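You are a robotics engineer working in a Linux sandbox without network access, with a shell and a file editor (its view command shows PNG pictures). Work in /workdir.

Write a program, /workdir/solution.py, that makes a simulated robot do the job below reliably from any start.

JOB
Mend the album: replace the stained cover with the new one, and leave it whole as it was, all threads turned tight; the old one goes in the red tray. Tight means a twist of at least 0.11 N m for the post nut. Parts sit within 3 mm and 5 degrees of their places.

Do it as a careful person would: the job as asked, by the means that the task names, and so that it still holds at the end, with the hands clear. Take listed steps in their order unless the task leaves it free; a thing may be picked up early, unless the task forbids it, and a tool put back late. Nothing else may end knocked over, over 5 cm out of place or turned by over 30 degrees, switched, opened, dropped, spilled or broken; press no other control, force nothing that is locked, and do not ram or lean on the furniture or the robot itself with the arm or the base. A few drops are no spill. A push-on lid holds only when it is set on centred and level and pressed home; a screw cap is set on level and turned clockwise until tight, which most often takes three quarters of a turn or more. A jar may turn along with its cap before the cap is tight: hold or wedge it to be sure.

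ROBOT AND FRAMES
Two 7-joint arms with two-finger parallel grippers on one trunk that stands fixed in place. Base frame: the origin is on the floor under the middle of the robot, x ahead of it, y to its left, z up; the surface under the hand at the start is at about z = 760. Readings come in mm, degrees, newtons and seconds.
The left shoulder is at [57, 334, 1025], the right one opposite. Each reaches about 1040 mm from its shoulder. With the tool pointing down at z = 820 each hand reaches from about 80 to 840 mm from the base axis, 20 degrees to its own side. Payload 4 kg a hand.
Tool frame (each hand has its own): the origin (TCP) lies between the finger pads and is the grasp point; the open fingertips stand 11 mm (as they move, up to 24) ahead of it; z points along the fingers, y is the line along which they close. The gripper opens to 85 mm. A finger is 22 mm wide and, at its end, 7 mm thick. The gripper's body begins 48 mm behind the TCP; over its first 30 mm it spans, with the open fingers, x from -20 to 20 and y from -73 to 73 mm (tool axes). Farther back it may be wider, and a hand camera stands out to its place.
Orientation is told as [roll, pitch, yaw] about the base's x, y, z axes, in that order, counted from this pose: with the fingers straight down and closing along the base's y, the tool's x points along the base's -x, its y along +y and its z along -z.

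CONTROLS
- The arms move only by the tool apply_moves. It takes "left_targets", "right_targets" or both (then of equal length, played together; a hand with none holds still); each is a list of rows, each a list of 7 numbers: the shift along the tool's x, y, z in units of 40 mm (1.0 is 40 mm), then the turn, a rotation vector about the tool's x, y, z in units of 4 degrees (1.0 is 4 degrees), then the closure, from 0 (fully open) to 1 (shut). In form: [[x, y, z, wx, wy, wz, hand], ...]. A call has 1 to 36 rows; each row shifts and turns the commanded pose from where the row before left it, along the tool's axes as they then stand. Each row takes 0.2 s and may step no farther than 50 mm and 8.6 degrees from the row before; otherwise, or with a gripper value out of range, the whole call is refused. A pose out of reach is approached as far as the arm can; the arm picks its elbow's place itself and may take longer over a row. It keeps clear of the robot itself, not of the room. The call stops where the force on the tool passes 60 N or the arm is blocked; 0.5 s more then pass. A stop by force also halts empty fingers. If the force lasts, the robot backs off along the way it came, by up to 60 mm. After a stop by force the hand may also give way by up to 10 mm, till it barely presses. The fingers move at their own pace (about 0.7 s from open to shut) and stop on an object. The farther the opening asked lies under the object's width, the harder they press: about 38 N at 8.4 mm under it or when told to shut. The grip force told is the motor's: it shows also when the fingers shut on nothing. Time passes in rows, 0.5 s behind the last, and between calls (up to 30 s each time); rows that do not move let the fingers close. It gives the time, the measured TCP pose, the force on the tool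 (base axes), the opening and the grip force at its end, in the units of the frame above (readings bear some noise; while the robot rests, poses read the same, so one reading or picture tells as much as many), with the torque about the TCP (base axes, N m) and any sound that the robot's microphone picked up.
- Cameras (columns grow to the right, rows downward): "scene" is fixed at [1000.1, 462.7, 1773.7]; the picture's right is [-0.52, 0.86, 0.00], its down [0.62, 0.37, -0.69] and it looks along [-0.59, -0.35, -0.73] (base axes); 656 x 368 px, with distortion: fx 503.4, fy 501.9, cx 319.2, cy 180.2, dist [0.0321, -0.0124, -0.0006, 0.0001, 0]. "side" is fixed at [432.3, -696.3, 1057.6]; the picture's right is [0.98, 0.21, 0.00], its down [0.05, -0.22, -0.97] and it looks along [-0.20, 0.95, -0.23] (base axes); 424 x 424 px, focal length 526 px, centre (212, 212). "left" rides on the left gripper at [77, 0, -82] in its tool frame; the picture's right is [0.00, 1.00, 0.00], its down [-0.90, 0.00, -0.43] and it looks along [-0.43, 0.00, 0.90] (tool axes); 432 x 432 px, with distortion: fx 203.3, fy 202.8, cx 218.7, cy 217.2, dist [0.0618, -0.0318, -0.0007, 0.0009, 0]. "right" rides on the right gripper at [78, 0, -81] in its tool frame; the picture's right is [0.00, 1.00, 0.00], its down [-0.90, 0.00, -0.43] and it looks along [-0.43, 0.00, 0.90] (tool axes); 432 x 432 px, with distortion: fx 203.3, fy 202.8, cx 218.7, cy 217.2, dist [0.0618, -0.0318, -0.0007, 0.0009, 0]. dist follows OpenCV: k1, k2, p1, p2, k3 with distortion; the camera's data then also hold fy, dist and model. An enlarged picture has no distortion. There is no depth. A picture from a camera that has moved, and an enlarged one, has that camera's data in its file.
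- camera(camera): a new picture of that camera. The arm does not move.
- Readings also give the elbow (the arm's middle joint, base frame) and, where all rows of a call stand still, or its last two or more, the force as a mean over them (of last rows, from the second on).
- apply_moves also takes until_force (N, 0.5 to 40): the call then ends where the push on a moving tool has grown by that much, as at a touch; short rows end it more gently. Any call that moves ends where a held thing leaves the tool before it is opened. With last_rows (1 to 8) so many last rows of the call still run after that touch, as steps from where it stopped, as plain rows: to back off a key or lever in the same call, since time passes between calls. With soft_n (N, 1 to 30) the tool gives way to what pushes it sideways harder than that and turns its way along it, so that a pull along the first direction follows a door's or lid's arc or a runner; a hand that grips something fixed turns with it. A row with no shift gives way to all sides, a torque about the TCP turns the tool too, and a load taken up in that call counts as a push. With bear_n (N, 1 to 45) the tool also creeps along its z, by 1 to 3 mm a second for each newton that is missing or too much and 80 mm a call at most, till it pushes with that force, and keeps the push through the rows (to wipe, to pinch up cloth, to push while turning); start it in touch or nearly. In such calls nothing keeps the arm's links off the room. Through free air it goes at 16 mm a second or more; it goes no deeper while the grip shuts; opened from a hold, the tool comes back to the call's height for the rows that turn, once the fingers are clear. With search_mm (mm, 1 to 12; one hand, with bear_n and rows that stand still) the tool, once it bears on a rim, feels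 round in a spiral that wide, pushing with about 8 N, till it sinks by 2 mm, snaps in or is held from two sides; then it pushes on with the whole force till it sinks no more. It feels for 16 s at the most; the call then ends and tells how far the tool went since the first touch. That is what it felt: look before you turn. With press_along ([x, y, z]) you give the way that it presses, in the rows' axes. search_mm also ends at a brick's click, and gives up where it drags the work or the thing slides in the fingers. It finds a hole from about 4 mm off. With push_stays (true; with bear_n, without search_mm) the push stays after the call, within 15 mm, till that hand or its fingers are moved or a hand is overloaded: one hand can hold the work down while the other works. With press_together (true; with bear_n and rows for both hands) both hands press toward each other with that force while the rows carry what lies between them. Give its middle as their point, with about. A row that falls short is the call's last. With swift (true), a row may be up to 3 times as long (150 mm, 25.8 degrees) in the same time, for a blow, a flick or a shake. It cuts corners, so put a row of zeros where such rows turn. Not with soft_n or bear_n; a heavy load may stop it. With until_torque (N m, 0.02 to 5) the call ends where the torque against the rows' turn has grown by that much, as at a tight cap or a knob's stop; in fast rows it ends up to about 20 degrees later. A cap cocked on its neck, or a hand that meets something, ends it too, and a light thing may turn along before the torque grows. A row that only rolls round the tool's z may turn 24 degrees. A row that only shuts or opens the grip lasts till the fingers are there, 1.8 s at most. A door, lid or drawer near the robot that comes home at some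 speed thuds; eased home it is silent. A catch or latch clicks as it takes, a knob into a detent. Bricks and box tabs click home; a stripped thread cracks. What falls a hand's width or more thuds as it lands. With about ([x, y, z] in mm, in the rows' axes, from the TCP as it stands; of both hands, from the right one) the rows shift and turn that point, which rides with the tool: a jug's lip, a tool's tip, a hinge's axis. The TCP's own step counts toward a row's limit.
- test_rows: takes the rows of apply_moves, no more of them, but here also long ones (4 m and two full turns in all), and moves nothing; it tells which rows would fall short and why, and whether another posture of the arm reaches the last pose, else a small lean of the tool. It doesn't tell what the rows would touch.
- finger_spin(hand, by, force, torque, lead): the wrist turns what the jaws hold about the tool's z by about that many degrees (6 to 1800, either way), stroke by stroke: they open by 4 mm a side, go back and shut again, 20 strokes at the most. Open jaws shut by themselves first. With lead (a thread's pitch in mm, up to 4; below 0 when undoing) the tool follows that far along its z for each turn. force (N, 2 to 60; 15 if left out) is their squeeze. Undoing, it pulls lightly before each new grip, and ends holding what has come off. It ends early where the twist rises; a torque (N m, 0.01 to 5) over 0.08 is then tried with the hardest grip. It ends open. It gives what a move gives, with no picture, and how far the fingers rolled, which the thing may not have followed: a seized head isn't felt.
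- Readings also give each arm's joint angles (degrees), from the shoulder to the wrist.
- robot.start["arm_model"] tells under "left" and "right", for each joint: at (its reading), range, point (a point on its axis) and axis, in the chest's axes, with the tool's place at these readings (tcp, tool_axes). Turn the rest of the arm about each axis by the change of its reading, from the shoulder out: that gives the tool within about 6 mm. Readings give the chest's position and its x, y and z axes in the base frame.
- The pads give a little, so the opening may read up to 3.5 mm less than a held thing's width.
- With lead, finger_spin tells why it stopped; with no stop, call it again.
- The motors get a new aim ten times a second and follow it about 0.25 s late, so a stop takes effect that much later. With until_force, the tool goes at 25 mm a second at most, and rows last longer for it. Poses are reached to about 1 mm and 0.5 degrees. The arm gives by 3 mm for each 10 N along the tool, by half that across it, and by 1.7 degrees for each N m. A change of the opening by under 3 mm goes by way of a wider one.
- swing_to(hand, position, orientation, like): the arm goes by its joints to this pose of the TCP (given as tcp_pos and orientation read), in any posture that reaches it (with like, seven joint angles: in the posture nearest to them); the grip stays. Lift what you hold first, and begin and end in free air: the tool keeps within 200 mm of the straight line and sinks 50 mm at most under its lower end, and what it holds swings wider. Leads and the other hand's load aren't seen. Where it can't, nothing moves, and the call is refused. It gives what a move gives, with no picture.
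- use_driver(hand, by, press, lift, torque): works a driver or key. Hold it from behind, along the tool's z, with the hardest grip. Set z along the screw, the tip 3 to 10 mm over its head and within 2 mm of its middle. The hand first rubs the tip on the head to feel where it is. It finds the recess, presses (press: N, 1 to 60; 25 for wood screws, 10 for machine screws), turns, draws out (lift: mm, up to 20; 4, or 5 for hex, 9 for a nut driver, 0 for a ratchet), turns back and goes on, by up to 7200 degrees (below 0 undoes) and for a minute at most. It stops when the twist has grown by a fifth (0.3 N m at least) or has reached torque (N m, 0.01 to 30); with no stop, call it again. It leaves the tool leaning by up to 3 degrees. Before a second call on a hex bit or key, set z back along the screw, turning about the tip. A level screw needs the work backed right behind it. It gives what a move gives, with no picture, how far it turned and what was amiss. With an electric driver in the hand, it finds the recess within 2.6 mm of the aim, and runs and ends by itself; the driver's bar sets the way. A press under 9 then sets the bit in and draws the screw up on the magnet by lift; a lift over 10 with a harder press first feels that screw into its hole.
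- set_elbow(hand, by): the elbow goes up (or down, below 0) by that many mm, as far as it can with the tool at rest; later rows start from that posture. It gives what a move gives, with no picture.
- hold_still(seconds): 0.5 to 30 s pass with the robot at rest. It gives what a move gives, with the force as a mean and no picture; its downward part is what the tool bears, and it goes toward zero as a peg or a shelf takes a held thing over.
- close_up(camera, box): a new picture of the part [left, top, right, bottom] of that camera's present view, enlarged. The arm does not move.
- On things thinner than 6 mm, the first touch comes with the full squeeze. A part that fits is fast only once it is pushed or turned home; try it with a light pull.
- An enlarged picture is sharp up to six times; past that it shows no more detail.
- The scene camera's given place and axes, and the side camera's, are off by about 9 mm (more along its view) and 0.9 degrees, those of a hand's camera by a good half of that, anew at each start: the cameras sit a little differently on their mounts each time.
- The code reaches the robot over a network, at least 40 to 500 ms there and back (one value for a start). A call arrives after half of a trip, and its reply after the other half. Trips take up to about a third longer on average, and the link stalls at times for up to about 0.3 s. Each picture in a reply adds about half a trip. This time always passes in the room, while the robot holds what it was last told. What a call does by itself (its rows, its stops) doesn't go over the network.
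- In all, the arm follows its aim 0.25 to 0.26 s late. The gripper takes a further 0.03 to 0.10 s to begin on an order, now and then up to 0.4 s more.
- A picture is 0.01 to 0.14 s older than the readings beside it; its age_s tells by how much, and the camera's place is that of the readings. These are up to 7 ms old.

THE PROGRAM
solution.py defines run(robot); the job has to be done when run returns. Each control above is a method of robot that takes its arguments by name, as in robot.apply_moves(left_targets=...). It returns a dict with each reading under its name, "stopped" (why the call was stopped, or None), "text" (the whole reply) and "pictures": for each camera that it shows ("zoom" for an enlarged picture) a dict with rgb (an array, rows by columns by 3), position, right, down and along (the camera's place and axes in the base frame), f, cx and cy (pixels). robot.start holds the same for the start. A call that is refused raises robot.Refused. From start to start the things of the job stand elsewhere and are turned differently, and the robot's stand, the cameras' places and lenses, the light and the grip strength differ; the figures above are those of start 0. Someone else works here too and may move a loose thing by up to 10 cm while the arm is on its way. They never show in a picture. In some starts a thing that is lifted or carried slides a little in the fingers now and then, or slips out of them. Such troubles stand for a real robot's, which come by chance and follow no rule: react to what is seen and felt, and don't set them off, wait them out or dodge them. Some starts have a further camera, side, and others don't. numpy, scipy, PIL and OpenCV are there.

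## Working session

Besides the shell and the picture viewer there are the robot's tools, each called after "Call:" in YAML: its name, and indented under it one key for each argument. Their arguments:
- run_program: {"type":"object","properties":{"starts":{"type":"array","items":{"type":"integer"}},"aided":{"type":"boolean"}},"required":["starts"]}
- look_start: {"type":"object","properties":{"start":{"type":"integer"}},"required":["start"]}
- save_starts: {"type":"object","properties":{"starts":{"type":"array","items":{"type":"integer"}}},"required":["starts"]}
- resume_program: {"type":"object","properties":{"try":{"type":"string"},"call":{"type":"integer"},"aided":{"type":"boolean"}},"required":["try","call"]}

Start 0 reads:
t: 0.0
left_tcp_pos: [461.2, 288.0, 1056.5]
left_orientation: [0.0, -0.1, 0.0]
left_contact_force: [-0.4, 0.0, 0.1]
left_torque: [0.04, 0.01, -0.03]
left_opening: 85.1
left_gripper_force: 0.1
left_joint angles: [-39.1, 26.3, -68.4, 87.9, 24.6, 82.4, 149.5]
left_elbow: [196.7, 452.9, 1403.4]
right_tcp_pos: [538.1, -75.4, 1007.8]
right_orientation: [0.0, 0.0, 0.0]
right_contact_force: [-0.3, 0.3, 0.0]
right_torque: [-0.01, -0.04, 0.02]
right_opening: 85.1
right_gripper_force: 0.0
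right_joint angles: [16.6, 35.5, -21.8, 66.5, 12.6, 80.3, 143.2]
right_elbow: [294.7, -262.8, 1368.0]
chest position: [-0.2, -0.1, 1024.8]
chest axes: [[1.0, -0.0002, 0.0], [0.0002, 1.0, 0.0], [0.0, 0.0, 1.0]]
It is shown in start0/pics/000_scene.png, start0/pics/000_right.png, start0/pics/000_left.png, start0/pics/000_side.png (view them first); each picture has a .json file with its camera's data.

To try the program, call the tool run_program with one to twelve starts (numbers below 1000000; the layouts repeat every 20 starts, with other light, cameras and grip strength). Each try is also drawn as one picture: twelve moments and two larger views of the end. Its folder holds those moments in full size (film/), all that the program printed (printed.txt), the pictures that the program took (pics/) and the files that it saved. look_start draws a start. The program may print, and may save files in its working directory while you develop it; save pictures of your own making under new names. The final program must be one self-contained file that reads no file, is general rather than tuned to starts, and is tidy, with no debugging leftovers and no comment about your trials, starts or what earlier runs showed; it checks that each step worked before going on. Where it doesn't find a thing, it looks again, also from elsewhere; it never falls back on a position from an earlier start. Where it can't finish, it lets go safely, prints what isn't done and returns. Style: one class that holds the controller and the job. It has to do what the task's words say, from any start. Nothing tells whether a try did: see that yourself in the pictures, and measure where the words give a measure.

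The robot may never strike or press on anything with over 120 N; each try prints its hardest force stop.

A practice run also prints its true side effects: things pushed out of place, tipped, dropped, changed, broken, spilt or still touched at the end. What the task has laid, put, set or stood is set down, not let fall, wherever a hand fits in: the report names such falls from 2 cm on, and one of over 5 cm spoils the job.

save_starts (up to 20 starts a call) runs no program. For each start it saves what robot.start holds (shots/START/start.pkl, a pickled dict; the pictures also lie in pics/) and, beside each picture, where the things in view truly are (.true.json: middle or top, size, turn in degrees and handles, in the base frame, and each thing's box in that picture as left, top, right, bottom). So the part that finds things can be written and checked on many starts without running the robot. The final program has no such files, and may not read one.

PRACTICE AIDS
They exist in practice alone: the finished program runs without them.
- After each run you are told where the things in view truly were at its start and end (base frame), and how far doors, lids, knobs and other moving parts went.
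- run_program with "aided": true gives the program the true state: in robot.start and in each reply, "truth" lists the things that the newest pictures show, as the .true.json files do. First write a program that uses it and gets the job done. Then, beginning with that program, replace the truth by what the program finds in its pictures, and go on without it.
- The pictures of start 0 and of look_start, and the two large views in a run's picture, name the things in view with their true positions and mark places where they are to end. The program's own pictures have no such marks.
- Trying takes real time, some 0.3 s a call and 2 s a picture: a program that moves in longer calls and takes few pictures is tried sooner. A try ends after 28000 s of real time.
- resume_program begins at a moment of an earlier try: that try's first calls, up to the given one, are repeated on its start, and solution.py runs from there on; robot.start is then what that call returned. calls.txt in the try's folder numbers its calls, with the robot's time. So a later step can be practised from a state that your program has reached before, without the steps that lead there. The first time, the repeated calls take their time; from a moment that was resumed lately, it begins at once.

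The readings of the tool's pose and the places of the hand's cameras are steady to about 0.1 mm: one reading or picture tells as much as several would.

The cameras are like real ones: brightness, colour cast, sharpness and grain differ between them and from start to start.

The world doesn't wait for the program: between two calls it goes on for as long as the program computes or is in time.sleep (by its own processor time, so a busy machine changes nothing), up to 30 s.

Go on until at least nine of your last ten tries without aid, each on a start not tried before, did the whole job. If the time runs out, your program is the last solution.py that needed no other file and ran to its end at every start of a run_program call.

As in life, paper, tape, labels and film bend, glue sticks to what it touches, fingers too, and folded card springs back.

```bash
cd /workdir; ls -laR . | head -50; cat start0/pics/*.json; nproc; free -g
```

```text
.:
total 16
drwxr-xr-x  4 agent agent 4096 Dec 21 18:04 .
drwxr-xr-x 22 root  root  4096 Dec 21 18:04 ..
drwxr-xr-x  2 agent agent 4096 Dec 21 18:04 pics
drwxr-xr-x  3 agent agent 4096 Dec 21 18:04 start0

./pics:
total 8
drwxr-xr-x 2 agent agent 4096 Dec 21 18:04 .
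drwxr-xr-x 4 agent agent 4096 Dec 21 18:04 ..

./start0:
total 12
drwxr-xr-x 3 agent agent 4096 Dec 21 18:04 .
drwxr-xr-x 4 agent agent 4096 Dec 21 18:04 ..
drwxr-xr-x 2 agent agent 4096 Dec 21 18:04 pics

./start0/pics:
total 1092
drwxr-xr-x 2 agent agent   4096 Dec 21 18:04 .
drwxr-xr-x 3 agent agent   4096 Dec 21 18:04 ..
-rw-r--r-- 1 agent agent    273 Jan  1  1970 000_left.json
-rw-r--r-- 1 agent agent 245053 Jan  1  1970 000_left.png
-rw-r--r-- 1 agent agent    274 Jan  1  1970 000_right.json
-rw-r--r-- 1 agent agent 254254 Jan  1  1970 000_right.png
-rw-r--r-- 1 agent agent    276 Jan  1  1970 000_scene.json
-rw-r--r-- 1 agent agent 354039 Jan  1  1970 000_scene.png
-rw-r--r-- 1 agent agent    194 Jan  1  1970 000_side.json
-rw-r--r-- 1 agent agent 230855 Jan  1  1970 000_side.png
{"position": [384.2, 288.3, 1136.4], "right": [-0.0001, 1.0, -0.001], "down": [0.9019, 0.0005, 0.4319], "along": [0.4319, -0.0009, -0.9019], "f": 203.3, "cx": 218.7, "cy": 217.2, "fy": 202.8, "dist": [0.0618, -0.0318, -0.0007, 0.0009, 0], "model": "radial", "age_s": 0.035}{"position": [460.9, -75.5, 1089.6], "right": [0.0009, 1.0, -0.0004], "down": [0.9022, -0.0006, 0.4312], "along": [0.4312, -0.0008, -0.9022], "f": 203.3, "cx": 218.7, "cy": 217.2, "fy": 202.8, "dist": [0.0618, -0.0318, -0.0007, 0.0009, 0], "model": "radial", "age_s": 0.041}{"position": [1000.1, 462.7, 1773.7], "right": [-0.5152, 0.8571, 0.0], "down": [0.6234, 0.3747, -0.6862], "along": [-0.5882, -0.3535, -0.7274], "f": 503.4, "cx": 319.2, "cy": 180.2, "fy": 501.9, "dist": [0.0321, -0.0124, -0.0006, 0.0001, 0], "model": "radial", "age_s": 0.052}{"position": [432.3, -696.3, 1057.6], "right": [0.9783, 0.207, 0.0], "down": [0.0469, -0.2218, -0.974], "along": [-0.2016, 0.9529, -0.2267], "f": 526.3, "cx": 212.0, "cy": 212.0,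 "age_s": 0.083}2
               total        used        free      shared  buff/cache   available
Mem:               3           0           3           0           0           3
Swap:              0           0           0
```

View /workdir/start0/pics/000_scene.png

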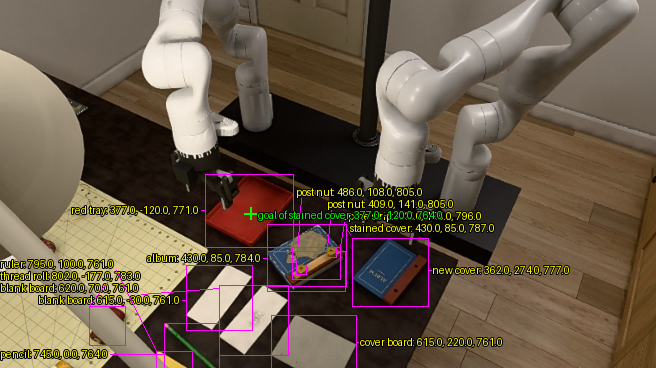

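View /workdir/start0/pics/000_right.png

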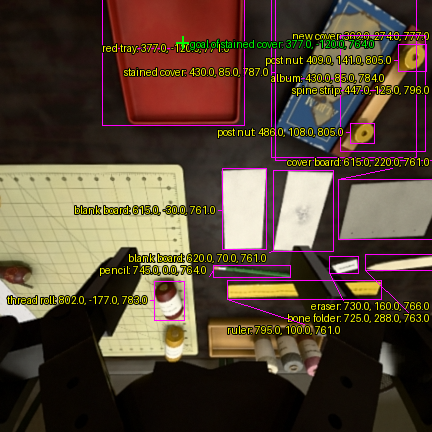

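View /workdir/start0/pics/000_left.png

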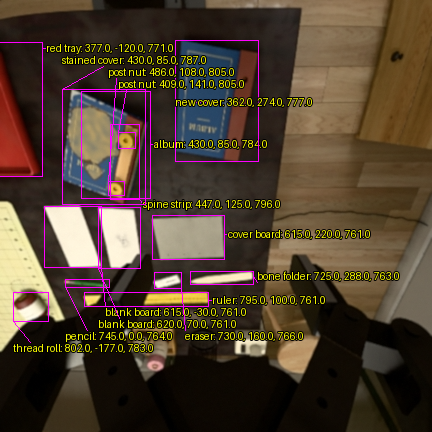

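View /workdir/start0/pics/000_side.png

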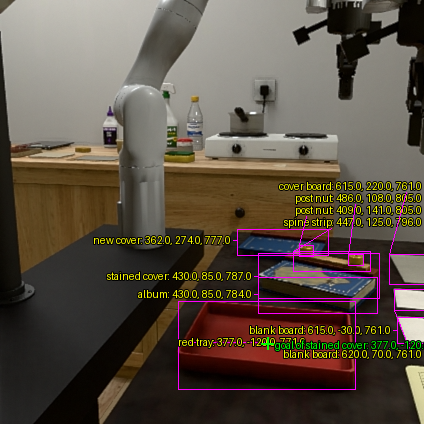

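Call:
save_starts:
  starts: [0,1,2,3,4,5,6,7,8,9,10,11,12,13,14,15,16,17,18,19]

```text
shots/0: start.pkl, pics/000_scene.true.json, pics/000_right.true.json, pics/000_left.true.json, pics/000_side.true.json
shots/1: start.pkl, pics/000_scene.true.json, pics/000_right.true.json, pics/000_left.true.json, pics/000_side.true.json
shots/2: start.pkl, pics/000_scene.true.json, pics/000_right.true.json, pics/000_left.true.json, pics/000_side.true.json
shots/3: start.pkl, pics/000_scene.true.json, pics/000_right.true.json, pics/000_left.true.json, pics/000_side.true.json
shots/4: start.pkl, pics/000_scene.true.json, pics/000_right.true.json, pics/000_left.true.json, pics/000_side.true.json
shots/5: start.pkl, pics/000_scene.true.json, pics/000_right.true.json, pics/000_left.true.json, pics/000_side.true.json
shots/6: start.pkl, pics/000_scene.true.json, pics/000_right.true.json, pics/000_left.true.json, pics/000_side.true.json
shots/7: start.pkl, pics/000_scene.true.json, pics/000_right.true.json, pics/000_left.true.json, pics/000_side.true.json
shots/8: start.pkl, pics/000_scene.true.json, pics/000_right.true.json, pics/000_left.true.json, pics/000_side.true.json
shots/9: start.pkl, pics/000_scene.true.json, pics/000_right.true.json, pics/000_left.true.json, pics/000_side.true.json
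shots/10: start.pkl, pics/000_scene.true.json, pics/000_right.true.json, pics/000_left.true.json, pics/000_side.true.json
shots/11: start.pkl, pics/000_scene.true.json, pics/000_right.true.json, pics/000_left.true.json, pics/000_side.true.json
shots/12: start.pkl, pics/000_scene.true.json, pics/000_right.true.json, pics/000_left.true.json, pics/000_side.true.json
shots/13: start.pkl, pics/000_scene.true.json, pics/000_right.true.json, pics/000_left.true.json, pics/000_side.true.json
shots/14: start.pkl, pics/000_scene.true.json, pics/000_right.true.json, pics/000_left.true.json, pics/000_side.true.json
shots/15: start.pkl, pics/000_scene.true.json, pics/000_right.true.json, pics/000_left.true.json, pics/000_side.true.json
shots/16: start.pkl, pics/000_scene.true.json, pics/000_right.true.json, pics/000_left.true.json, pics/000_side.true.json
shots/17: start.pkl, pics/000_scene.true.json, pics/000_right.true.json, pics/000_left.true.json, pics/000_side.true.json
shots/18: start.pkl, pics/000_scene.true.json, pics/000_right.true.json, pics/000_left.true.json, pics/000_side.true.json
shots/19: start.pkl, pics/000_scene.true.json, pics/000_right.true.json, pics/000_left.true.json, pics/000_side.true.json
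```

```bash
cd /workdir; ls shots/0 shots/0/pics; cat shots/0/pics/000_scene.true.json; echo; python3 -c "
import pickle
s=pickle.load(open('shots/0/start.pkl','rb'))
for k,v in s.items():
    if k=='pictures':
        for c,p in v.items(): print(c,{a:(b if a!='rgb' else b.shape) for a,b in p.items()})
    else: print(k,repr(v))
"; python3 -c "import cv2,scipy,numpy,sys;print(cv2.__version__,scipy.__version__,numpy.__version__,sys.version)"; pip list 2>/dev/null
```

```text
shots/0:
pics
start.pkl

shots/0/pics:
000_left.json
000_left.png
000_left.true.json
000_right.json
000_right.png
000_right.true.json
000_scene.json
000_scene.png
000_scene.true.json
000_side.json
000_side.png
000_side.true.json
{"time_s": 0.0, "things": [{"name": "album", "centre": [430.0, 85.0, 784.0], "size": [110.0, 150.0, 48.0], "yaw": -113.0, "tilt": 0, "foot_top_z": [760.0, 808.0], "box": [267, 251, 345, 291]}, {"name": "new cover", "centre": [362.0, 274.0, 777.0], "size": [110.0, 150.0, 11.0], "yaw": -99.0, "tilt": 0, "foot_top_z": [772.0, 783.0], "box": [352, 238, 428, 306]}, {"name": "spine strip", "centre": [447.0, 125.0, 796.0], "size": [18.0, 124.0, 6.0], "yaw": -113.0, "tilt": 0, "foot_top_z": [793.0, 799.0], "box": [292, 247, 340, 279]}, {"name": "post nut", "centre": [409.0, 141.0, 805.0], "size": [22.0, 21.0, 13.0], "yaw": -113.0, "tilt": 0, "foot_top_z": [799.0, 812.0], "box": [327, 247, 336, 257]}, {"name": "post nut", "centre": [486.0, 108.0, 805.0], "size": [22.0, 21.0, 13.0], "yaw": -113.0, "tilt": 0, "foot_top_z": [799.0, 812.0], "box": [296, 265, 306, 274]}, {"name": "stained cover", "centre": [430.0, 85.0, 787.0], "size": [110.0, 150.0, 11.0], "yaw": -113.0, "tilt": 0, "foot_top_z": [782.0, 793.0], "box": [267, 224, 346, 286]}, {"name": "red tray", "top": [377.0, -120.0, 764.0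], "size": [142.0, 182.0], "yaw": -90.0}, {"name": "blank board", "centre": [615.0, -30.0, 761.0], "size": [152.0, 71.0, 2.0], "yaw": 2.0, "tilt": 0, "foot_top_z": [760.0, 762.0], "box": [186, 265, 252, 330]}, {"name": "red tray", "centre": [377.0, -120.0, 771.0], "size": [150.0, 190.0, 22.0], "yaw": -90.0, "tilt": 0, "foot_top_z": [760.0, 782.0], "box": [205, 174, 293, 247]}, {"name": "blank board", "centre": [620.0, 70.0, 761.0], "size": [152.0, 71.0, 2.0], "yaw": -3.0, "tilt": 0, "foot_top_z": [760.0, 762.0], "box": [219, 285, 288, 355]}, {"name": "pencil", "centre": [745.0, 0.0, 764.0], "size": [172.0, 8.0, 8.0], "yaw": 82.0, "tilt": 0, "foot_top_z": [760.0, 768.0], "box": [164, 323, 219, 371]}, {"name": "cover board", "centre": [615.0, 220.0, 761.0], "size": [148.0, 105.0, 2.0], "yaw": -87.0, "tilt": 0, "foot_top_z": [760.0, 762.0], "box": [271, 315, 356, 371]}, {"name": "thread roll", "centre": [802.0, -177.0, 783.0], "size": [41.0, 41.0, 74.0], "yaw": -78.0, "tilt": 90, "foot_top_z": [762.0, 803.0], "box": [89, 306, 125, 345]}, {"name": "eraser", "centre": [730.0, 160.0, 766.0], "size": [62.0, 22.0, 12.0], "yaw": -70.0, "tilt": 0, "foot_top_z": [760.0, 772.0]}, {"name": "bone folder", "centre": [725.0, 288.0, 763.0], "size": [153.0, 22.0, 6.0], "yaw": -82.0, "tilt": 0, "foot_top_z": [760.0, 766.0]}, {"name": "ruler", "centre": [795.0, 100.0, 761.0], "size": [312.0, 34.0, 3.0], "yaw": -88.0, "tilt": 0, "foot_top_z": [760.0, 763.0], "box": [156, 351, 192, 371]}]}
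stopped None
text 't: 0.0\nleft_tcp_pos: [461.2, 288.0, 1056.5]\nleft_orientation: [0.0, -0.1, 0.0]\nleft_contact_force: [-0.4, 0.0, 0.1]\nleft_torque: [0.04, 0.01, -0.03]\nleft_opening: 85.1\nleft_gripper_force: 0.1\nleft_joint angles: [-39.1, 26.3, -68.4, 87.9, 24.6, 82.4, 149.5]\nleft_elbow: [196.7, 452.9, 1403.4]\nright_tcp_pos: [538.1, -75.4, 1007.8]\nright_orientation: [0.0, 0.0, 0.0]\nright_contact_force: [-0.3, 0.3, 0.0]\nright_torque: [-0.01, -0.04, 0.02]\nright_opening: 85.1\nright_gripper_force: 0.0\nright_joint angles: [16.6, 35.5, -21.8, 66.5, 12.6, 80.3, 143.2]\nright_elbow: [294.7, -262.8, 1368.0]\nchest position: [-0.2, -0.1, 1024.8]\nchest axes: [[1.0, -0.0002, 0.0], [0.0002, 1.0, 0.0], [0.0, 0.0, 1.0]]'
t 0.0
left_tcp_pos [461.2, 288.0, 1056.5]
left_orientation [0.0, -0.1, 0.0]
left_contact_force [-0.4, 0.0, 0.1]
left_torque [0.04, 0.01, -0.03]
left_opening 85.1
left_gripper_force 0.1
left_joint angles [-39.1, 26.3, -68.4, 87.9, 24.6, 82.4, 149.5]
left_elbow [196.7, 452.9, 1403.4]
right_tcp_pos [538.1, -75.4, 1007.8]
right_orientation [0.0, 0.0, 0.0]
right_contact_force [-0.3, 0.3, 0.0]
right_torque [-0.01, -0.04, 0.02]
right_opening 85.1
right_gripper_force 0.0
right_joint angles [16.6, 35.5, -21.8, 66.5, 12.6, 80.3, 143.2]
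right_elbow [294.7, -262.8, 1368.0]
chest position [-0.2, -0.1, 1024.8]
chest axes [[1.0, -0.0002, 0.0], [0.0002, 1.0, 0.0], [0.0, 0.0, 1.0]]
scene {'position': array([1000.1,  462.7, 1773.7]), 'right': array([-0.5152,  0.8571,  0.    ]), 'down': array([ 0.6234,  0.3747, -0.6862]), 'along': array([-0.5882, -0.3535, -0.7274]), 'f': 503.4, 'cx': 319.2, 'cy': 180.2, 'fy': 501.9, 'dist': array([ 0.0321, -0.0124, -0.0006,  0.0001,  0.    ]), 'model': 'radial', 'age_s': 0.052, 'rgb': (368, 656, 3)}
right {'position': array([ 460.9,  -75.5, 1089.6]), 'right': array([ 9.e-04,  1.e+00, -4.e-04]), 'down': array([ 9.022e-01, -6.000e-04,  4.312e-01]), 'along': array([ 4.312e-01, -8.000e-04, -9.022e-01]), 'f': 203.3, 'cx': 218.7, 'cy': 217.2, 'fy': 202.8, 'dist': array([ 0.0618, -0.0318, -0.0007,  0.0009,  0.    ]), 'model': 'radial', 'age_s': 0.041, 'rgb': (432, 432, 3)}
left {'position': array([ 384.2,  288.3, 1136.4]), 'right': array([-1.e-04,  1.e+00, -1.e-03]), 'down': array([9.019e-01, 5.000e-04, 4.319e-01]), 'along': array([ 4.319e-01, -9.000e-04, -9.019e-01]), 'f': 203.3, 'cx': 218.7, 'cy': 217.2, 'fy': 202.8, 'dist': array([ 0.0618, -0.0318, -0.0007,  0.0009,  0.    ]), 'model': 'radial', 'age_s': 0.035, 'rgb': (432, 432, 3)}
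side {'position': array([ 432.3, -696.3, 1057.6]), 'right': array([0.9783, 0.207 , 0.    ]), 'down': array([ 0.0469, -0.2218, -0.974 ]), 'along': array([-0.2016,  0.9529, -0.2267]), 'f': 526.3, 'cx': 212.0, 'cy': 212.0, 'age_s': 0.083, 'rgb': (424, 424, 3)}
arm_model {'left': {'at': [-39.1, 26.33, -68.37, 87.91, 24.59, 82.4, 149.52], 'range': [[-175.0, 175.0], [-126.0, 126.0], [-175.0, 175.0], [2.0, 145.0], [-175.0, 175.0], [-117.0, 117.0], [-175.0, 175.0]], 'point': [[60.0, 330.0, -128.4], [56.6, 334.2, 0.0], [125.0, 398.0, 188.6], [194.8, 451.6, 379.7], [370.3, 341.7, 355.2], [460.7, 288.4, 341.3], [460.9, 288.1, 173.9]], 'axis': [[0.0, 0.0, -1.0], [-0.6307, 0.776, 0.0], [0.3442, 0.2797, 0.8963], [0.4141, 0.8115, -0.4123], [0.8547, -0.5025, -0.1306], [0.5068, 0.862, 0.0003], [0.0016, -0.0006, -1.0]], 'slides': [False, False, False, False, False, False, False], 'tcp': [461.1, 288.0, 31.8], 'tool_axes': [[-1.0, -0.0005, -0.0016], [-0.0005, 1.0, -0.0006], [0.0016, -0.0006, -1.0]]}, 'right': {'at': [16.61, 35.45, -21.76, 66.46, 12.6, 80.27, 143.19], 'range': [[-175.0, 175.0], [-126.0, 126.0], [-175.0, 175.0], [2.0, 145.0], [-175.0, 175.0], [-117.0, 117.0], [-175.0, 175.0]], 'point': [[60.0, -330.0, -128.4], [61.5, -335.2, 0.0], [180.3, -306.4, 171.4], [293.7, -266.4, 344.1], [454.7, -138.2, 310.4], [538.2, -75.5, 292.5], [538.2, -75.3, 125.1]], 'axis': [[0.0, 0.0, 1.0], [-0.2859, 0.9583, 0.0], [-0.5558, -0.1659, -0.8146], [-0.555, 0.8036, 0.2151], [-0.7894, -0.5903, 0.1685], [-0.5988, 0.8009, 0.0], [-0.0004, -0.0003, 1.0]], 'slides': [False, False, False, False, False, False, False], 'tcp': [538.2, -75.3, -17.0], 'tool_axes': [[-1.0, 0.0004, -0.0004], [0.0004, 1.0, 0.0003], [0.0004, 0.0003, -1.0]]}}
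4.12.0 1.16.1 2.3.5 3.13.15 (main, Aug  5 2026, 12:25:43) [GCC 15.3.0]
```

```bash
cd /workdir; cat > summ.py <<'E'
import json,glob,pickle
for i in range(20):
    s=pickle.load(open(f'shots/{i}/start.pkl','rb'))
    th={}
    for f in glob.glob(f'shots/{i}/pics/*.true.json'):
        for t in json.load(open(f))['things']:
            if 'centre' in t:
                th[(t['name'],tuple(t['centre']))]=t
    print('==',i,list(s['pictures']),s['left_tcp_pos'],s['right_tcp_pos'],s['left_orientation'],s['chest position'], s['pictures']['scene']['position'])
    oth=[]
    for (n,c),t in sorted(th.items()):
        if n in('album','new cover','spine strip','post nut','stained cover','red tray'):
            print('   ',n,c,t['size'],t['yaw'],t['tilt'],t['foot_top_z'])
        else: oth.append((n,c))
    print('    other:',[(n,[int(x) for x in c]) for n,c in oth])
E
python3 summ.py
```

```text
== 0 ['scene', 'right', 'left', 'side'] [461.2, 288.0, 1056.5] [538.1, -75.4, 1007.8] [0.0, -0.1, 0.0] [-0.2, -0.1, 1024.8] [1000.1  462.7 1773.7]
    album (430.0, 85.0, 784.0) [110.0, 150.0, 48.0] -113.0 0 [760.0, 808.0]
    new cover (362.0, 274.0, 777.0) [110.0, 150.0, 11.0] -99.0 0 [772.0, 783.0]
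    post nut (409.0, 141.0, 805.0) [22.0, 21.0, 13.0] -113.0 0 [799.0, 812.0]
    post nut (486.0, 108.0, 805.0) [22.0, 21.0, 13.0] -113.0 0 [799.0, 812.0]
    red tray (377.0, -120.0, 771.0) [150.0, 190.0, 22.0] -90.0 0 [760.0, 782.0]
    spine strip (447.0, 125.0, 796.0) [18.0, 124.0, 6.0] -113.0 0 [793.0, 799.0]
    stained cover (430.0, 85.0, 787.0) [110.0, 150.0, 11.0] -113.0 0 [782.0, 793.0]
    other: [('blank board', [615, -30, 761]), ('blank board', [620, 70, 761]), ('bone folder', [725, 288, 763]), ('cover board', [615, 220, 761]), ('eraser', [730, 160, 766]), ('pencil', [745, 0, 764]), ('ruler', [795, 100, 761]), ('thread roll', [802, -177, 783])]
== 1 ['scene', 'right', 'left', 'side'] [468.8, 274.9, 1073.8] [425.1, -175.0, 1063.7] [0.0, 0.0, 0.0] [0.1, 0.1, 1024.7] [1062.5 -593.1 1648.9]
    album (528.0, 35.0, 784.0) [110.0, 150.0, 48.0] -85.0 0 [760.0, 808.0]
    new cover (447.0, 220.0, 777.0) [110.0, 150.0, 11.0] -82.0 0 [772.0, 783.0]
    post nut (482.0, 74.0, 805.0) [22.0, 21.0, 13.0] -85.0 0 [799.0, 812.0]
    post nut (565.0, 82.0, 805.0) [22.0, 21.0, 13.0] -85.0 0 [799.0, 812.0]
    red tray (477.0, -170.0, 771.0) [150.0, 190.0, 22.0] -90.0 0 [760.0, 782.0]
    spine strip (524.0, 78.0, 796.0) [18.0, 124.0, 6.0] -85.0 0 [793.0, 799.0]
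    stained cover (528.0, 35.0, 787.0) [110.0, 150.0, 11.0] -85.0 0 [782.0, 793.0]
    other: [('blank board', [715, -80, 761]), ('cover board', [715, 170, 761]), ('cover rest', [447, 220, 766])]
== 2 ['scene', 'right', 'left', 'side'] [433.0, 328.6, 1089.5] [374.7, -34.4, 1066.4] [0.0, -0.1, 0.0] [-0.0, 0.0, 1024.6] [ 805.8 -324.8 1417. ]
    album (388.0, 83.0, 784.0) [110.0, 150.0, 48.0] -55.0 0 [760.0, 808.0]
    new cover (431.0, 265.0, 777.0) [110.0, 150.0, 11.0] -68.0 0 [772.0, 783.0]
    post nut (329.0, 94.0, 805.0) [22.0, 21.0, 13.0] -55.0 0 [799.0, 812.0]
    post nut (398.0, 142.0, 805.0) [22.0, 21.0, 13.0] -55.0 0 [799.0, 812.0]
    red tray (377.0, -120.0, 771.0) [150.0, 190.0, 22.0] -90.0 0 [760.0, 782.0]
    spine strip (363.0, 118.0, 796.0) [18.0, 124.0, 6.0] -55.0 0 [793.0, 799.0]
    stained cover (388.0, 83.0, 787.0) [110.0, 150.0, 11.0] -55.0 0 [782.0, 793.0]
    other: [('blank board', [615, -30, 761]), ('blank board', [620, 70, 761]), ('bone folder', [725, 288, 763]), ('cover board', [615, 220, 761])]
== 3 ['scene', 'right', 'left', 'side'] [443.0, 123.2, 1043.7] [413.2, -201.8, 1091.8] [0.0, 0.0, 0.0] [-0.0, -0.1, 1024.7] [ 816.9  280.7 1526.1]
    album (488.0, -36.0, 784.0) [110.0, 150.0, 48.0] -104.0 0 [760.0, 808.0]
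    new cover (545.0, 131.0, 777.0) [110.0, 150.0, 11.0] -105.0 0 [772.0, 783.0]
    post nut (458.0, 16.0, 805.0) [22.0, 21.0, 13.0] -104.0 0 [799.0, 812.0]
    post nut (540.0, -4.0, 805.0) [22.0, 21.0, 13.0] -104.0 0 [799.0, 812.0]
    red tray (477.0, -220.0, 771.0) [150.0, 190.0, 22.0] -90.0 0 [760.0, 782.0]
    spine strip (499.0, 6.0, 796.0) [18.0, 124.0, 6.0] -104.0 0 [793.0, 799.0]
    stained cover (488.0, -36.0, 787.0) [110.0, 150.0, 11.0] -104.0 0 [782.0, 793.0]
    other: [('blank board', [720, -30, 761]), ('cover board', [715, 120, 761])]
== 4 ['scene', 'right', 'left', 'side'] [488.5, 393.0, 1058.2] [376.1, -3.9, 1030.5] [0.0, 0.0, 0.0] [0.0, -0.1, 1024.8] [ 838.  -295.8 1410.4]
    album (374.0, 111.0, 784.0) [110.0, 150.0, 48.0] -84.0 0 [760.0, 808.0]
    new cover (333.0, 252.0, 777.0) [110.0, 150.0, 11.0] -92.0 0 [772.0, 783.0]
    post nut (328.0, 150.0, 805.0) [22.0, 21.0, 13.0] -84.0 0 [799.0, 812.0]
    post nut (411.0, 158.0, 805.0) [22.0, 21.0, 13.0] -84.0 0 [799.0, 812.0]
    red tray (377.0, -120.0, 771.0) [150.0, 190.0, 22.0] -90.0 0 [760.0, 782.0]
    spine strip (370.0, 154.0, 796.0) [18.0, 124.0, 6.0] -84.0 0 [793.0, 799.0]
    stained cover (374.0, 111.0, 787.0) [110.0, 150.0, 11.0] -84.0 0 [782.0, 793.0]
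    other: [('blank board', [615, -30, 761]), ('blank board', [620, 70, 761]), ('bone folder', [725, 288, 763]), ('cover board', [615, 220, 761]), ('cover rest', [333, 252, 766]), ('eraser', [730, 160, 766])]
== 5 ['scene', 'right', 'left', 'side'] [494.2, 225.5, 1014.0] [499.0, -215.9, 1057.0] [-0.1, 0.0, 0.0] [-0.1, -0.1, 1024.8] [ 278.2  725.1 1317.9]
    album (412.0, 16.0, 784.0) [110.0, 150.0, 48.0] -125.0 0 [760.0, 808.0]
    new cover (378.0, 227.0, 777.0) [110.0, 150.0, 11.0] -101.0 0 [772.0, 783.0]
    post nut (402.0, 76.0, 805.0) [22.0, 21.0, 13.0] -125.0 0 [799.0, 812.0]
    post nut (471.0, 28.0, 805.0) [22.0, 21.0, 13.0] -125.0 0 [799.0, 812.0]
    red tray (377.0, -170.0, 771.0) [150.0, 190.0, 22.0] -90.0 0 [760.0, 782.0]
    spine strip (436.0, 52.0, 796.0) [18.0, 124.0, 6.0] -125.0 0 [793.0, 799.0]
    stained cover (412.0, 16.0, 787.0) [110.0, 150.0, 11.0] -125.0 0 [782.0, 793.0]
    other: [('blank board', [615, -80, 761]), ('blank board', [620, 20, 761]), ('bone folder', [725, 238, 763]), ('cover board', [615, 170, 761]), ('eraser', [730, 110, 766]), ('pencil', [745, -50, 764]), ('ruler', [795, 50, 761]), ('thread roll', [802, -227, 783])]
== 6 ['scene', 'right', 'left', 'side'] [546.8, 392.9, 1003.1] [453.7, -74.6, 1093.3] [0.0, -0.1, -0.1] [0.2, 0.0, 1024.7] [ 894.  -105.3 1478.9]
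    album (385.0, 77.0, 784.0) [110.0, 150.0, 48.0] -87.0 0 [760.0, 808.0]
    new cover (341.0, 215.0, 777.0) [110.0, 150.0, 11.0] -94.0 0 [772.0, 783.0]
    post nut (341.0, 118.0, 805.0) [22.0, 21.0, 13.0] -87.0 0 [799.0, 812.0]
    post nut (425.0, 122.0, 805.0) [22.0, 21.0, 13.0] -87.0 0 [799.0, 812.0]
    red tray (377.0, -120.0, 771.0) [150.0, 190.0, 22.0] -90.0 0 [760.0, 782.0]
    spine strip (383.0, 120.0, 796.0) [18.0, 124.0, 6.0] -87.0 0 [793.0, 799.0]
    stained cover (385.0, 77.0, 787.0) [110.0, 150.0, 11.0] -87.0 0 [782.0, 793.0]
    other: [('blank board', [615, -30, 761]), ('blank board', [620, 70, 761]), ('bone folder', [725, 288, 763]), ('cover board', [615, 220, 761]), ('eraser', [730, 160, 766]), ('lamp post', [944, 392, 1115]), ('lamp switch', [940, 350, 792]), ('pencil', [745, 0, 764])]
== 7 ['scene', 'right', 'left', 'side'] [471.5, 413.5, 1061.9] [451.0, -89.4, 1053.0] [0.0, -0.1, 0.0] [-0.0, 0.0, 1024.8] [ 941.    15.5 1475.8]
    album (418.0, 113.0, 784.0) [110.0, 150.0, 48.0] -102.0 0 [760.0, 808.0]
    new cover (449.0, 291.0, 777.0) [110.0, 150.0, 11.0] -66.0 0 [772.0, 783.0]
    post nut (385.0, 164.0, 805.0) [22.0, 21.0, 13.0] -102.0 0 [799.0, 812.0]
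    post nut (468.0, 147.0, 805.0) [22.0, 21.0, 13.0] -102.0 0 [799.0, 812.0]
    red tray (427.0, -70.0, 771.0) [150.0, 190.0, 22.0] -90.0 0 [760.0, 782.0]
    spine strip (426.0, 156.0, 796.0) [18.0, 124.0, 6.0] -102.0 0 [793.0, 799.0]
    stained cover (418.0, 113.0, 787.0) [110.0, 150.0, 11.0] -102.0 0 [782.0, 793.0]
    other: [('blank board', [665, 20, 761]), ('blank board', [670, 120, 761]), ('bone folder', [775, 338, 763]), ('cover board', [665, 270, 761]), ('cover rest', [449, 291, 766])]
== 8 ['scene', 'right', 'left', 'side'] [505.0, 371.4, 1097.3] [525.1, -139.0, 1005.3] [0.0, -0.1, -0.1] [-0.2, 0.0, 1024.6] [ 988.9 -209.9 1349.7]
    album (419.0, 64.0, 784.0) [110.0, 150.0, 48.0] -92.0 0 [760.0, 808.0]
    new cover (375.0, 227.0, 777.0) [110.0, 150.0, 11.0] -118.0 0 [772.0, 783.0]
    post nut (378.0, 109.0, 805.0) [22.0, 21.0, 13.0] -92.0 0 [799.0, 812.0]
    post nut (462.0, 105.0, 805.0) [22.0, 21.0, 13.0] -92.0 0 [799.0, 812.0]
    red tray (377.0, -170.0, 771.0) [150.0, 190.0, 22.0] -90.0 0 [760.0, 782.0]
    spine strip (420.0, 107.0, 796.0) [18.0, 124.0, 6.0] -92.0 0 [793.0, 799.0]
    stained cover (419.0, 64.0, 787.0) [110.0, 150.0, 11.0] -92.0 0 [782.0, 793.0]
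    other: [('blank board', [615, -80, 761]), ('blank board', [620, 20, 761]), ('bone folder', [725, 238, 763]), ('cover board', [615, 170, 761]), ('eraser', [730, 110, 766]), ('pencil', [745, -50, 764]), ('ruler', [795, 50, 761]), ('thread roll', [802, -227, 783])]
== 9 ['scene', 'right', 'left', 'side'] [442.4, 125.9, 1065.2] [425.6, -173.9, 1109.7] [0.0, 0.0, 0.0] [-0.1, 0.1, 1024.9] [ 489.1 -726.7 1313.4]
    album (500.0, -34.0, 784.0) [110.0, 150.0, 48.0] -110.0 0 [760.0, 808.0]
    new cover (489.0, 159.0, 777.0) [110.0, 150.0, 11.0] -91.0 0 [772.0, 783.0]
    post nut (475.0, 21.0, 805.0) [22.0, 21.0, 13.0] -110.0 0 [799.0, 812.0]
    post nut (554.0, -8.0, 805.0) [22.0, 21.0, 13.0] -110.0 0 [799.0, 812.0]
    red tray (477.0, -220.0, 771.0) [150.0, 190.0, 22.0] -90.0 0 [760.0, 782.0]
    spine strip (515.0, 6.0, 796.0) [18.0, 124.0, 6.0] -110.0 0 [793.0, 799.0]
    stained cover (500.0, -34.0, 787.0) [110.0, 150.0, 11.0] -110.0 0 [782.0, 793.0]
    other: [('blank board', [720, -30, 761]), ('cover board', [715, 120, 761])]
== 10 ['scene', 'right', 'left', 'side'] [524.8, 280.9, 1019.1] [518.4, -163.3, 1002.1] [0.0, 0.0, 0.0] [-0.0, 0.2, 1024.7] [   8.2 -354.6 1575.3]
    album (456.0, -15.0, 784.0) [110.0, 150.0, 48.0] -73.0 0 [760.0, 808.0]
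    new cover (494.0, 150.0, 777.0) [110.0, 150.0, 11.0] -105.0 0 [772.0, 783.0]
    post nut (403.0, 13.0, 805.0) [22.0, 21.0, 13.0] -73.0 0 [799.0, 812.0]
    post nut (484.0, 38.0, 805.0) [22.0, 21.0, 13.0] -73.0 0 [799.0, 812.0]
    red tray (427.0, -220.0, 771.0) [150.0, 190.0, 22.0] -90.0 0 [760.0, 782.0]
    spine strip (444.0, 26.0, 796.0) [18.0, 124.0, 6.0] -73.0 0 [793.0, 799.0]
    stained cover (456.0, -15.0, 787.0) [110.0, 150.0, 11.0] -73.0 0 [782.0, 793.0]
    other: [('blank board', [665, -130, 761]), ('blank board', [670, -30, 761]), ('bone folder', [775, 188, 763]), ('cover board', [665, 120, 761]), ('eraser', [780, 60, 766]), ('pencil', [795, -100, 764]), ('ruler', [845, 0, 761]), ('thread roll', [852, -277, 783])]
== 11 ['scene', 'right', 'left', 'side'] [471.9, 269.8, 1104.3] [520.6, -154.7, 1009.9] [0.0, 0.0, 0.0] [-0.1, -0.1, 1024.8] [1005.2 -242.7 1396.2]
    album (506.0, 22.0, 784.0) [110.0, 150.0, 48.0] -78.0 0 [760.0, 808.0]
    new cover (476.0, 239.0, 777.0) [110.0, 150.0, 11.0] -102.0 0 [772.0, 783.0]
    post nut (455.0, 55.0, 805.0) [22.0, 21.0, 13.0] -78.0 0 [799.0, 812.0]
    post nut (537.0, 73.0, 805.0) [22.0, 21.0, 13.0] -78.0 0 [799.0, 812.0]
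    red tray (477.0, -170.0, 771.0) [150.0, 190.0, 22.0] -90.0 0 [760.0, 782.0]
    spine strip (496.0, 64.0, 796.0) [18.0, 124.0, 6.0] -78.0 0 [793.0, 799.0]
    stained cover (506.0, 22.0, 787.0) [110.0, 150.0, 11.0] -78.0 0 [782.0, 793.0]
    other: [('blank board', [715, -80, 761]), ('blank board', [720, 20, 761]), ('cover board', [715, 170, 761]), ('cover rest', [476, 239, 766]), ('pencil', [845, -50, 764]), ('thread roll', [902, -227, 783])]
== 12 ['scene', 'right', 'left', 'side'] [488.9, 387.7, 1028.6] [375.8, -14.4, 1008.9] [0.0, 0.0, 0.0] [0.1, -0.0, 1024.8] [ 886.9   92.6 1575.1]
    album (492.0, 133.0, 784.0) [110.0, 150.0, 48.0] -96.0 0 [760.0, 808.0]
    new cover (515.0, 317.0, 777.0) [110.0, 150.0, 11.0] -102.0 0 [772.0, 783.0]
    post nut (455.0, 180.0, 805.0) [22.0, 21.0, 13.0] -96.0 0 [799.0, 812.0]
    post nut (539.0, 171.0, 805.0) [22.0, 21.0, 13.0] -96.0 0 [799.0, 812.0]
    red tray (477.0, -70.0, 771.0) [150.0, 190.0, 22.0] -90.0 0 [760.0, 782.0]
    spine strip (497.0, 176.0, 796.0) [18.0, 124.0, 6.0] -96.0 0 [793.0, 799.0]
    stained cover (492.0, 133.0, 787.0) [110.0, 150.0, 11.0] -96.0 0 [782.0, 793.0]
    other: [('blank board', [715, 20, 761]), ('blank board', [720, 120, 761]), ('bone folder', [825, 338, 763]), ('cover board', [715, 270, 761]), ('cover rest', [515, 317, 766])]
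== 13 ['scene', 'right', 'left', 'side'] [522.3, 346.8, 1002.5] [447.8, -103.9, 1108.0] [0.0, 0.0, 0.0] [0.1, -0.2, 1024.8] [ 148.2  576.5 1499.1]
    album (560.0, 84.0, 784.0) [110.0, 150.0, 48.0] -55.0 0 [760.0, 808.0]
    new cover (526.0, 279.0, 777.0) [110.0, 150.0, 11.0] -67.0 0 [772.0, 783.0]
    post nut (501.0, 94.0, 805.0) [22.0, 21.0, 13.0] -55.0 0 [799.0, 812.0]
    post nut (570.0, 143.0, 805.0) [22.0, 21.0, 13.0] -55.0 0 [799.0, 812.0]
    red tray (527.0, -120.0, 771.0) [150.0, 190.0, 22.0] -90.0 0 [760.0, 782.0]
    spine strip (535.0, 119.0, 796.0) [18.0, 124.0, 6.0] -55.0 0 [793.0, 799.0]
    stained cover (560.0, 84.0, 787.0) [110.0, 150.0, 11.0] -55.0 0 [782.0, 793.0]
    other: [('blank board', [770, 70, 761]), ('bone folder', [875, 288, 763]), ('cover board', [765, 220, 761])]
== 14 ['scene', 'right', 'left', 'side'] [415.2, 197.4, 1110.9] [525.9, -136.1, 1004.7] [0.0, 0.0, 0.0] [-0.1, 0.1, 1024.7] [1082.7  174.2 1367.8]
    album (487.0, 55.0, 784.0) [110.0, 150.0, 48.0] -89.0 0 [760.0, 808.0]
    new cover (537.0, 232.0, 777.0) [110.0, 150.0, 11.0] -55.0 0 [772.0, 783.0]
    post nut (445.0, 97.0, 805.0) [22.0, 21.0, 13.0] -89.0 0 [799.0, 812.0]
    post nut (529.0, 98.0, 805.0) [22.0, 21.0, 13.0] -89.0 0 [799.0, 812.0]
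    red tray (477.0, -170.0, 771.0) [150.0, 190.0, 22.0] -90.0 0 [760.0, 782.0]
    spine strip (487.0, 98.0, 796.0) [18.0, 124.0, 6.0] -89.0 0 [793.0, 799.0]
    stained cover (487.0, 55.0, 787.0) [110.0, 150.0, 11.0] -89.0 0 [782.0, 793.0]
    other: [('blank board', [715, -80, 761]), ('blank board', [720, 20, 761]), ('cover board', [715, 170, 761]), ('cover rest', [537, 232, 766]), ('pencil', [845, -50, 764]), ('thread roll', [902, -227, 783])]
== 15 ['scene', 'right', 'left', 'side'] [482.8, 249.6, 1041.9] [521.5, -152.1, 1019.2] [0.0, 0.0, 0.0] [0.0, 0.1, 1024.9] [ 259.   615.3 1506.2]
    album (376.0, 40.0, 784.0) [110.0, 150.0, 48.0] -109.0 0 [760.0, 808.0]
    new cover (372.0, 239.0, 777.0) [110.0, 150.0, 11.0] -61.0 0 [772.0, 783.0]
    post nut (350.0, 94.0, 805.0) [22.0, 21.0, 13.0] -109.0 0 [799.0, 812.0]
    post nut (430.0, 68.0, 805.0) [22.0, 21.0, 13.0] -109.0 0 [799.0, 812.0]
    red tray (377.0, -170.0, 771.0) [150.0, 190.0, 22.0] -90.0 0 [760.0, 782.0]
    spine strip (390.0, 81.0, 796.0) [18.0, 124.0, 6.0] -109.0 0 [793.0, 799.0]
    stained cover (376.0, 40.0, 787.0) [110.0, 150.0, 11.0] -109.0 0 [782.0, 793.0]
    other: [('blank board', [615, -80, 761]), ('blank board', [620, 20, 761]), ('bone folder', [725, 238, 763]), ('cover board', [615, 170, 761]), ('eraser', [730, 110, 766]), ('pencil', [745, -50, 764]), ('ruler', [795, 50, 761]), ('thread roll', [802, -227, 783])]
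== 16 ['scene', 'right', 'left', 'side'] [486.1, 243.1, 1041.0] [503.1, -204.8, 1027.4] [0.0, 0.0, 0.0] [-0.2, 0.0, 1024.7] [ 961.9  373.2 1360.4]
    album (535.0, 10.0, 784.0) [110.0, 150.0, 48.0] -89.0 0 [760.0, 808.0]
    new cover (484.0, 180.0, 777.0) [110.0, 150.0, 11.0] -97.0 0 [772.0, 783.0]
    post nut (493.0, 52.0, 805.0) [22.0, 21.0, 13.0] -89.0 0 [799.0, 812.0]
    post nut (577.0, 54.0, 805.0) [22.0, 21.0, 13.0] -89.0 0 [799.0, 812.0]
    red tray (477.0, -220.0, 771.0) [150.0, 190.0, 22.0] -90.0 0 [760.0, 782.0]
    spine strip (535.0, 53.0, 796.0) [18.0, 124.0, 6.0] -89.0 0 [793.0, 799.0]
    stained cover (535.0, 10.0, 787.0) [110.0, 150.0, 11.0] -89.0 0 [782.0, 793.0]
    other: [('blank board', [715, -130, 761]), ('blank board', [720, -30, 761]), ('bone folder', [825, 188, 763]), ('cover board', [715, 120, 761]), ('pencil', [845, -100, 764])]
== 17 ['scene', 'right', 'left', 'side'] [508.2, 193.1, 1008.3] [406.2, -215.6, 1085.4] [0.0, 0.0, 0.0] [0.1, 0.1, 1024.9] [ 915.9 -136.2 1485.6]
    album (453.0, -20.0, 784.0) [110.0, 150.0, 48.0] -68.0 0 [760.0, 808.0]
    new cover (494.0, 146.0, 777.0) [110.0, 150.0, 11.0] -95.0 0 [772.0, 783.0]
    post nut (398.0, 5.0, 805.0) [22.0, 21.0, 13.0] -68.0 0 [799.0, 812.0]
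    post nut (476.0, 36.0, 805.0) [22.0, 21.0, 13.0] -68.0 0 [799.0, 812.0]
    red tray (427.0, -220.0, 771.0) [150.0, 190.0, 22.0] -90.0 0 [760.0, 782.0]
    spine strip (437.0, 20.0, 796.0) [18.0, 124.0, 6.0] -68.0 0 [793.0, 799.0]
    stained cover (453.0, -20.0, 787.0) [110.0, 150.0, 11.0] -68.0 0 [782.0, 793.0]
    other: [('blank board', [665, -130, 761]), ('blank board', [670, -30, 761]), ('bone folder', [775, 188, 763]), ('cover board', [665, 120, 761]), ('cover rest', [494, 146, 766]), ('eraser', [780, 60, 766])]
== 18 ['scene', 'right', 'left', 'side'] [505.6, 198.5, 1048.1] [494.1, -226.7, 1033.3] [0.0, 0.0, 0.0] [-0.1, -0.0, 1025.0] [ 811.6  205.3 1512.6]
    album (417.0, -29.0, 784.0) [110.0, 150.0, 48.0] -58.0 0 [760.0, 808.0]
    new cover (370.0, 178.0, 777.0) [110.0, 150.0, 11.0] -94.0 0 [772.0, 783.0]
    post nut (359.0, -15.0, 805.0) [22.0, 21.0, 13.0] -58.0 0 [799.0, 812.0]
    post nut (430.0, 29.0, 805.0) [22.0, 21.0, 13.0] -58.0 0 [799.0, 812.0]
    red tray (377.0, -220.0, 771.0) [150.0, 190.0, 22.0] -90.0 0 [760.0, 782.0]
    spine strip (395.0, 7.0, 796.0) [18.0, 124.0, 6.0] -58.0 0 [793.0, 799.0]
    stained cover (417.0, -29.0, 787.0) [110.0, 150.0, 11.0] -58.0 0 [782.0, 793.0]
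    other: [('blank board', [615, -130, 761]), ('blank board', [620, -30, 761]), ('bone folder', [725, 188, 763]), ('cover board', [615, 120, 761]), ('eraser', [730, 60, 766]), ('pencil', [745, -100, 764]), ('red thread end', [754, -312, 763]), ('thread roll', [802, -277, 783])]
== 19 ['scene', 'right', 'left', 'side'] [486.2, 242.3, 1061.4] [450.1, -94.7, 1099.9] [0.0, 0.0, 0.0] [0.2, 0.2, 1024.8] [ 822.3 -410.9 1411.1]
    album (477.0, 44.0, 784.0) [110.0, 150.0, 48.0] -86.0 0 [760.0, 808.0]
    new cover (500.0, 211.0, 777.0) [110.0, 150.0, 11.0] -118.0 0 [772.0, 783.0]
    post nut (433.0, 85.0, 805.0) [22.0, 21.0, 13.0] -86.0 0 [799.0, 812.0]
    post nut (517.0, 90.0, 805.0) [22.0, 21.0, 13.0] -86.0 0 [799.0, 812.0]
    red tray (477.0, -120.0, 771.0) [150.0, 190.0, 22.0] -90.0 0 [760.0, 782.0]
    spine strip (475.0, 87.0, 796.0) [18.0, 124.0, 6.0] -86.0 0 [793.0, 799.0]
    stained cover (477.0, 44.0, 787.0) [110.0, 150.0, 11.0] -86.0 0 [782.0, 793.0]
    other: [('blank board', [715, -30, 761]), ('blank board', [720, 70, 761]), ('cover board', [715, 220, 761])]
```

```bash
cd /workdir; cat > mont.py <<'E'
import pickle,cv2,numpy as np
S=[pickle.load(open(f'shots/{i}/start.pkl','rb')) for i in range(20)]
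for k in range(2):
    ims=[cv2.putText(s['pictures']['scene']['rgb'].copy(),str(i+k*10),(10,30),0,1,(255,255,0),2) for i,s in enumerate(S[k*10:k*10+10])]
    print([i.shape for i in ims])
    ims=[cv2.resize(i,(656,368)) for i in ims]
    ims+= [np.zeros_like(ims[0])]*2
    cv2.imwrite(f'm_scene{k}.png',np.vstack([np.hstack(ims[r*3:r*3+3]) for r in range(4)])[:,:,::-1])
for c in('left','right'):
    ims=[cv2.putText(cv2.resize(s['pictures'][c]['rgb'].copy(),(400,400)),str(i),(10,30),0,1,(255,255,0),2) for i,s in enumerate(S)]
    cv2.imwrite(f'm_{c}.png',np.vstack([np.hstack(ims[r*5:r*5+5]) for r in range(4)])[:,:,::-1])
for s in S: print({c:(p['rgb'].shape,p['f']) for c,p in s['pictures'].items()})
E
python3 mont.py
```

```text
[(368, 656, 3), (368, 656, 3), (368, 656, 3), (368, 656, 3), (368, 656, 3), (368, 656, 3), (368, 656, 3), (368, 656, 3), (368, 656, 3), (368, 656, 3)]
[(368, 656, 3), (368, 656, 3), (368, 656, 3), (368, 656, 3), (368, 656, 3), (368, 656, 3), (368, 656, 3), (368, 656, 3), (368, 656, 3), (368, 656, 3)]
{'scene': ((368, 656, 3), 503.4), 'right': ((432, 432, 3), 203.3), 'left': ((432, 432, 3), 203.3), 'side': ((424, 424, 3), 526.3)}
{'scene': ((368, 656, 3), 503.4), 'right': ((432, 432, 3), 203.3), 'left': ((432, 432, 3), 203.3), 'side': ((424, 424, 3), 476.7)}
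{'scene': ((368, 656, 3), 448.0), 'right': ((432, 432, 3), 203.3), 'left': ((432, 432, 3), 203.3), 'side': ((424, 424, 3), 582.5)}
{'scene': ((368, 656, 3), 456.5), 'right': ((432, 432, 3), 203.3), 'left': ((432, 432, 3), 203.3), 'side': ((424, 424, 3), 528.3)}
{'scene': ((368, 656, 3), 446.6), 'right': ((432, 432, 3), 203.3), 'left': ((432, 432, 3), 203.3), 'side': ((424, 424, 3), 582.5)}
{'scene': ((368, 656, 3), 455.9), 'right': ((432, 432, 3), 203.3), 'left': ((432, 432, 3), 203.3), 'side': ((424, 424, 3), 463.2)}
{'scene': ((368, 656, 3), 473.6), 'right': ((432, 432, 3), 203.3), 'left': ((432, 432, 3), 203.3), 'side': ((424, 424, 3), 582.5)}
{'scene': ((368, 656, 3), 482.0), 'right': ((432, 432, 3), 203.3), 'left': ((432, 432, 3), 203.3), 'side': ((424, 424, 3), 582.5)}
{'scene': ((368, 656, 3), 490.6), 'right': ((432, 432, 3), 203.3), 'left': ((432, 432, 3), 203.3), 'side': ((424, 424, 3), 582.5)}
{'scene': ((368, 656, 3), 443.6), 'right': ((432, 432, 3), 203.3), 'left': ((432, 432, 3), 203.3), 'side': ((424, 424, 3), 499.9)}
{'scene': ((368, 656, 3), 487.5), 'right': ((432, 432, 3), 203.3), 'left': ((432, 432, 3), 203.3), 'side': ((424, 424, 3), 582.5)}
{'scene': ((368, 656, 3), 469.2), 'right': ((432, 432, 3), 203.3), 'left': ((432, 432, 3), 203.3), 'side': ((424, 424, 3), 566.2)}
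{'scene': ((368, 656, 3), 503.4), 'right': ((432, 432, 3), 203.3), 'left': ((432, 432, 3), 203.3), 'side': ((424, 424, 3), 505.6)}
{'scene': ((368, 656, 3), 457.4), 'right': ((432, 432, 3), 203.3), 'left': ((432, 432, 3), 203.3), 'side': ((424, 424, 3), 455.0)}
{'scene': ((368, 656, 3), 495.6), 'right': ((432, 432, 3), 203.3), 'left': ((432, 432, 3), 203.3), 'side': ((424, 424, 3), 582.5)}
{'scene': ((368, 656, 3), 411.0), 'right': ((432, 432, 3), 203.3), 'left': ((432, 432, 3), 203.3), 'side': ((424, 424, 3), 475.7)}
{'scene': ((368, 656, 3), 503.4), 'right': ((432, 432, 3), 203.3), 'left': ((432, 432, 3), 203.3), 'side': ((424, 424, 3), 498.3)}
{'scene': ((368, 656, 3), 481.7), 'right': ((432, 432, 3), 203.3), 'left': ((432, 432, 3), 203.3), 'side': ((424, 424, 3), 582.5)}
{'scene': ((368, 656, 3), 503.4), 'right': ((432, 432, 3), 203.3), 'left': ((432, 432, 3), 203.3), 'side': ((424, 424, 3), 536.5)}
{'scene': ((368, 656, 3), 440.3), 'right': ((432, 432, 3), 203.3), 'left': ((432, 432, 3), 203.3), 'side': ((424, 424, 3), 582.5)}
```

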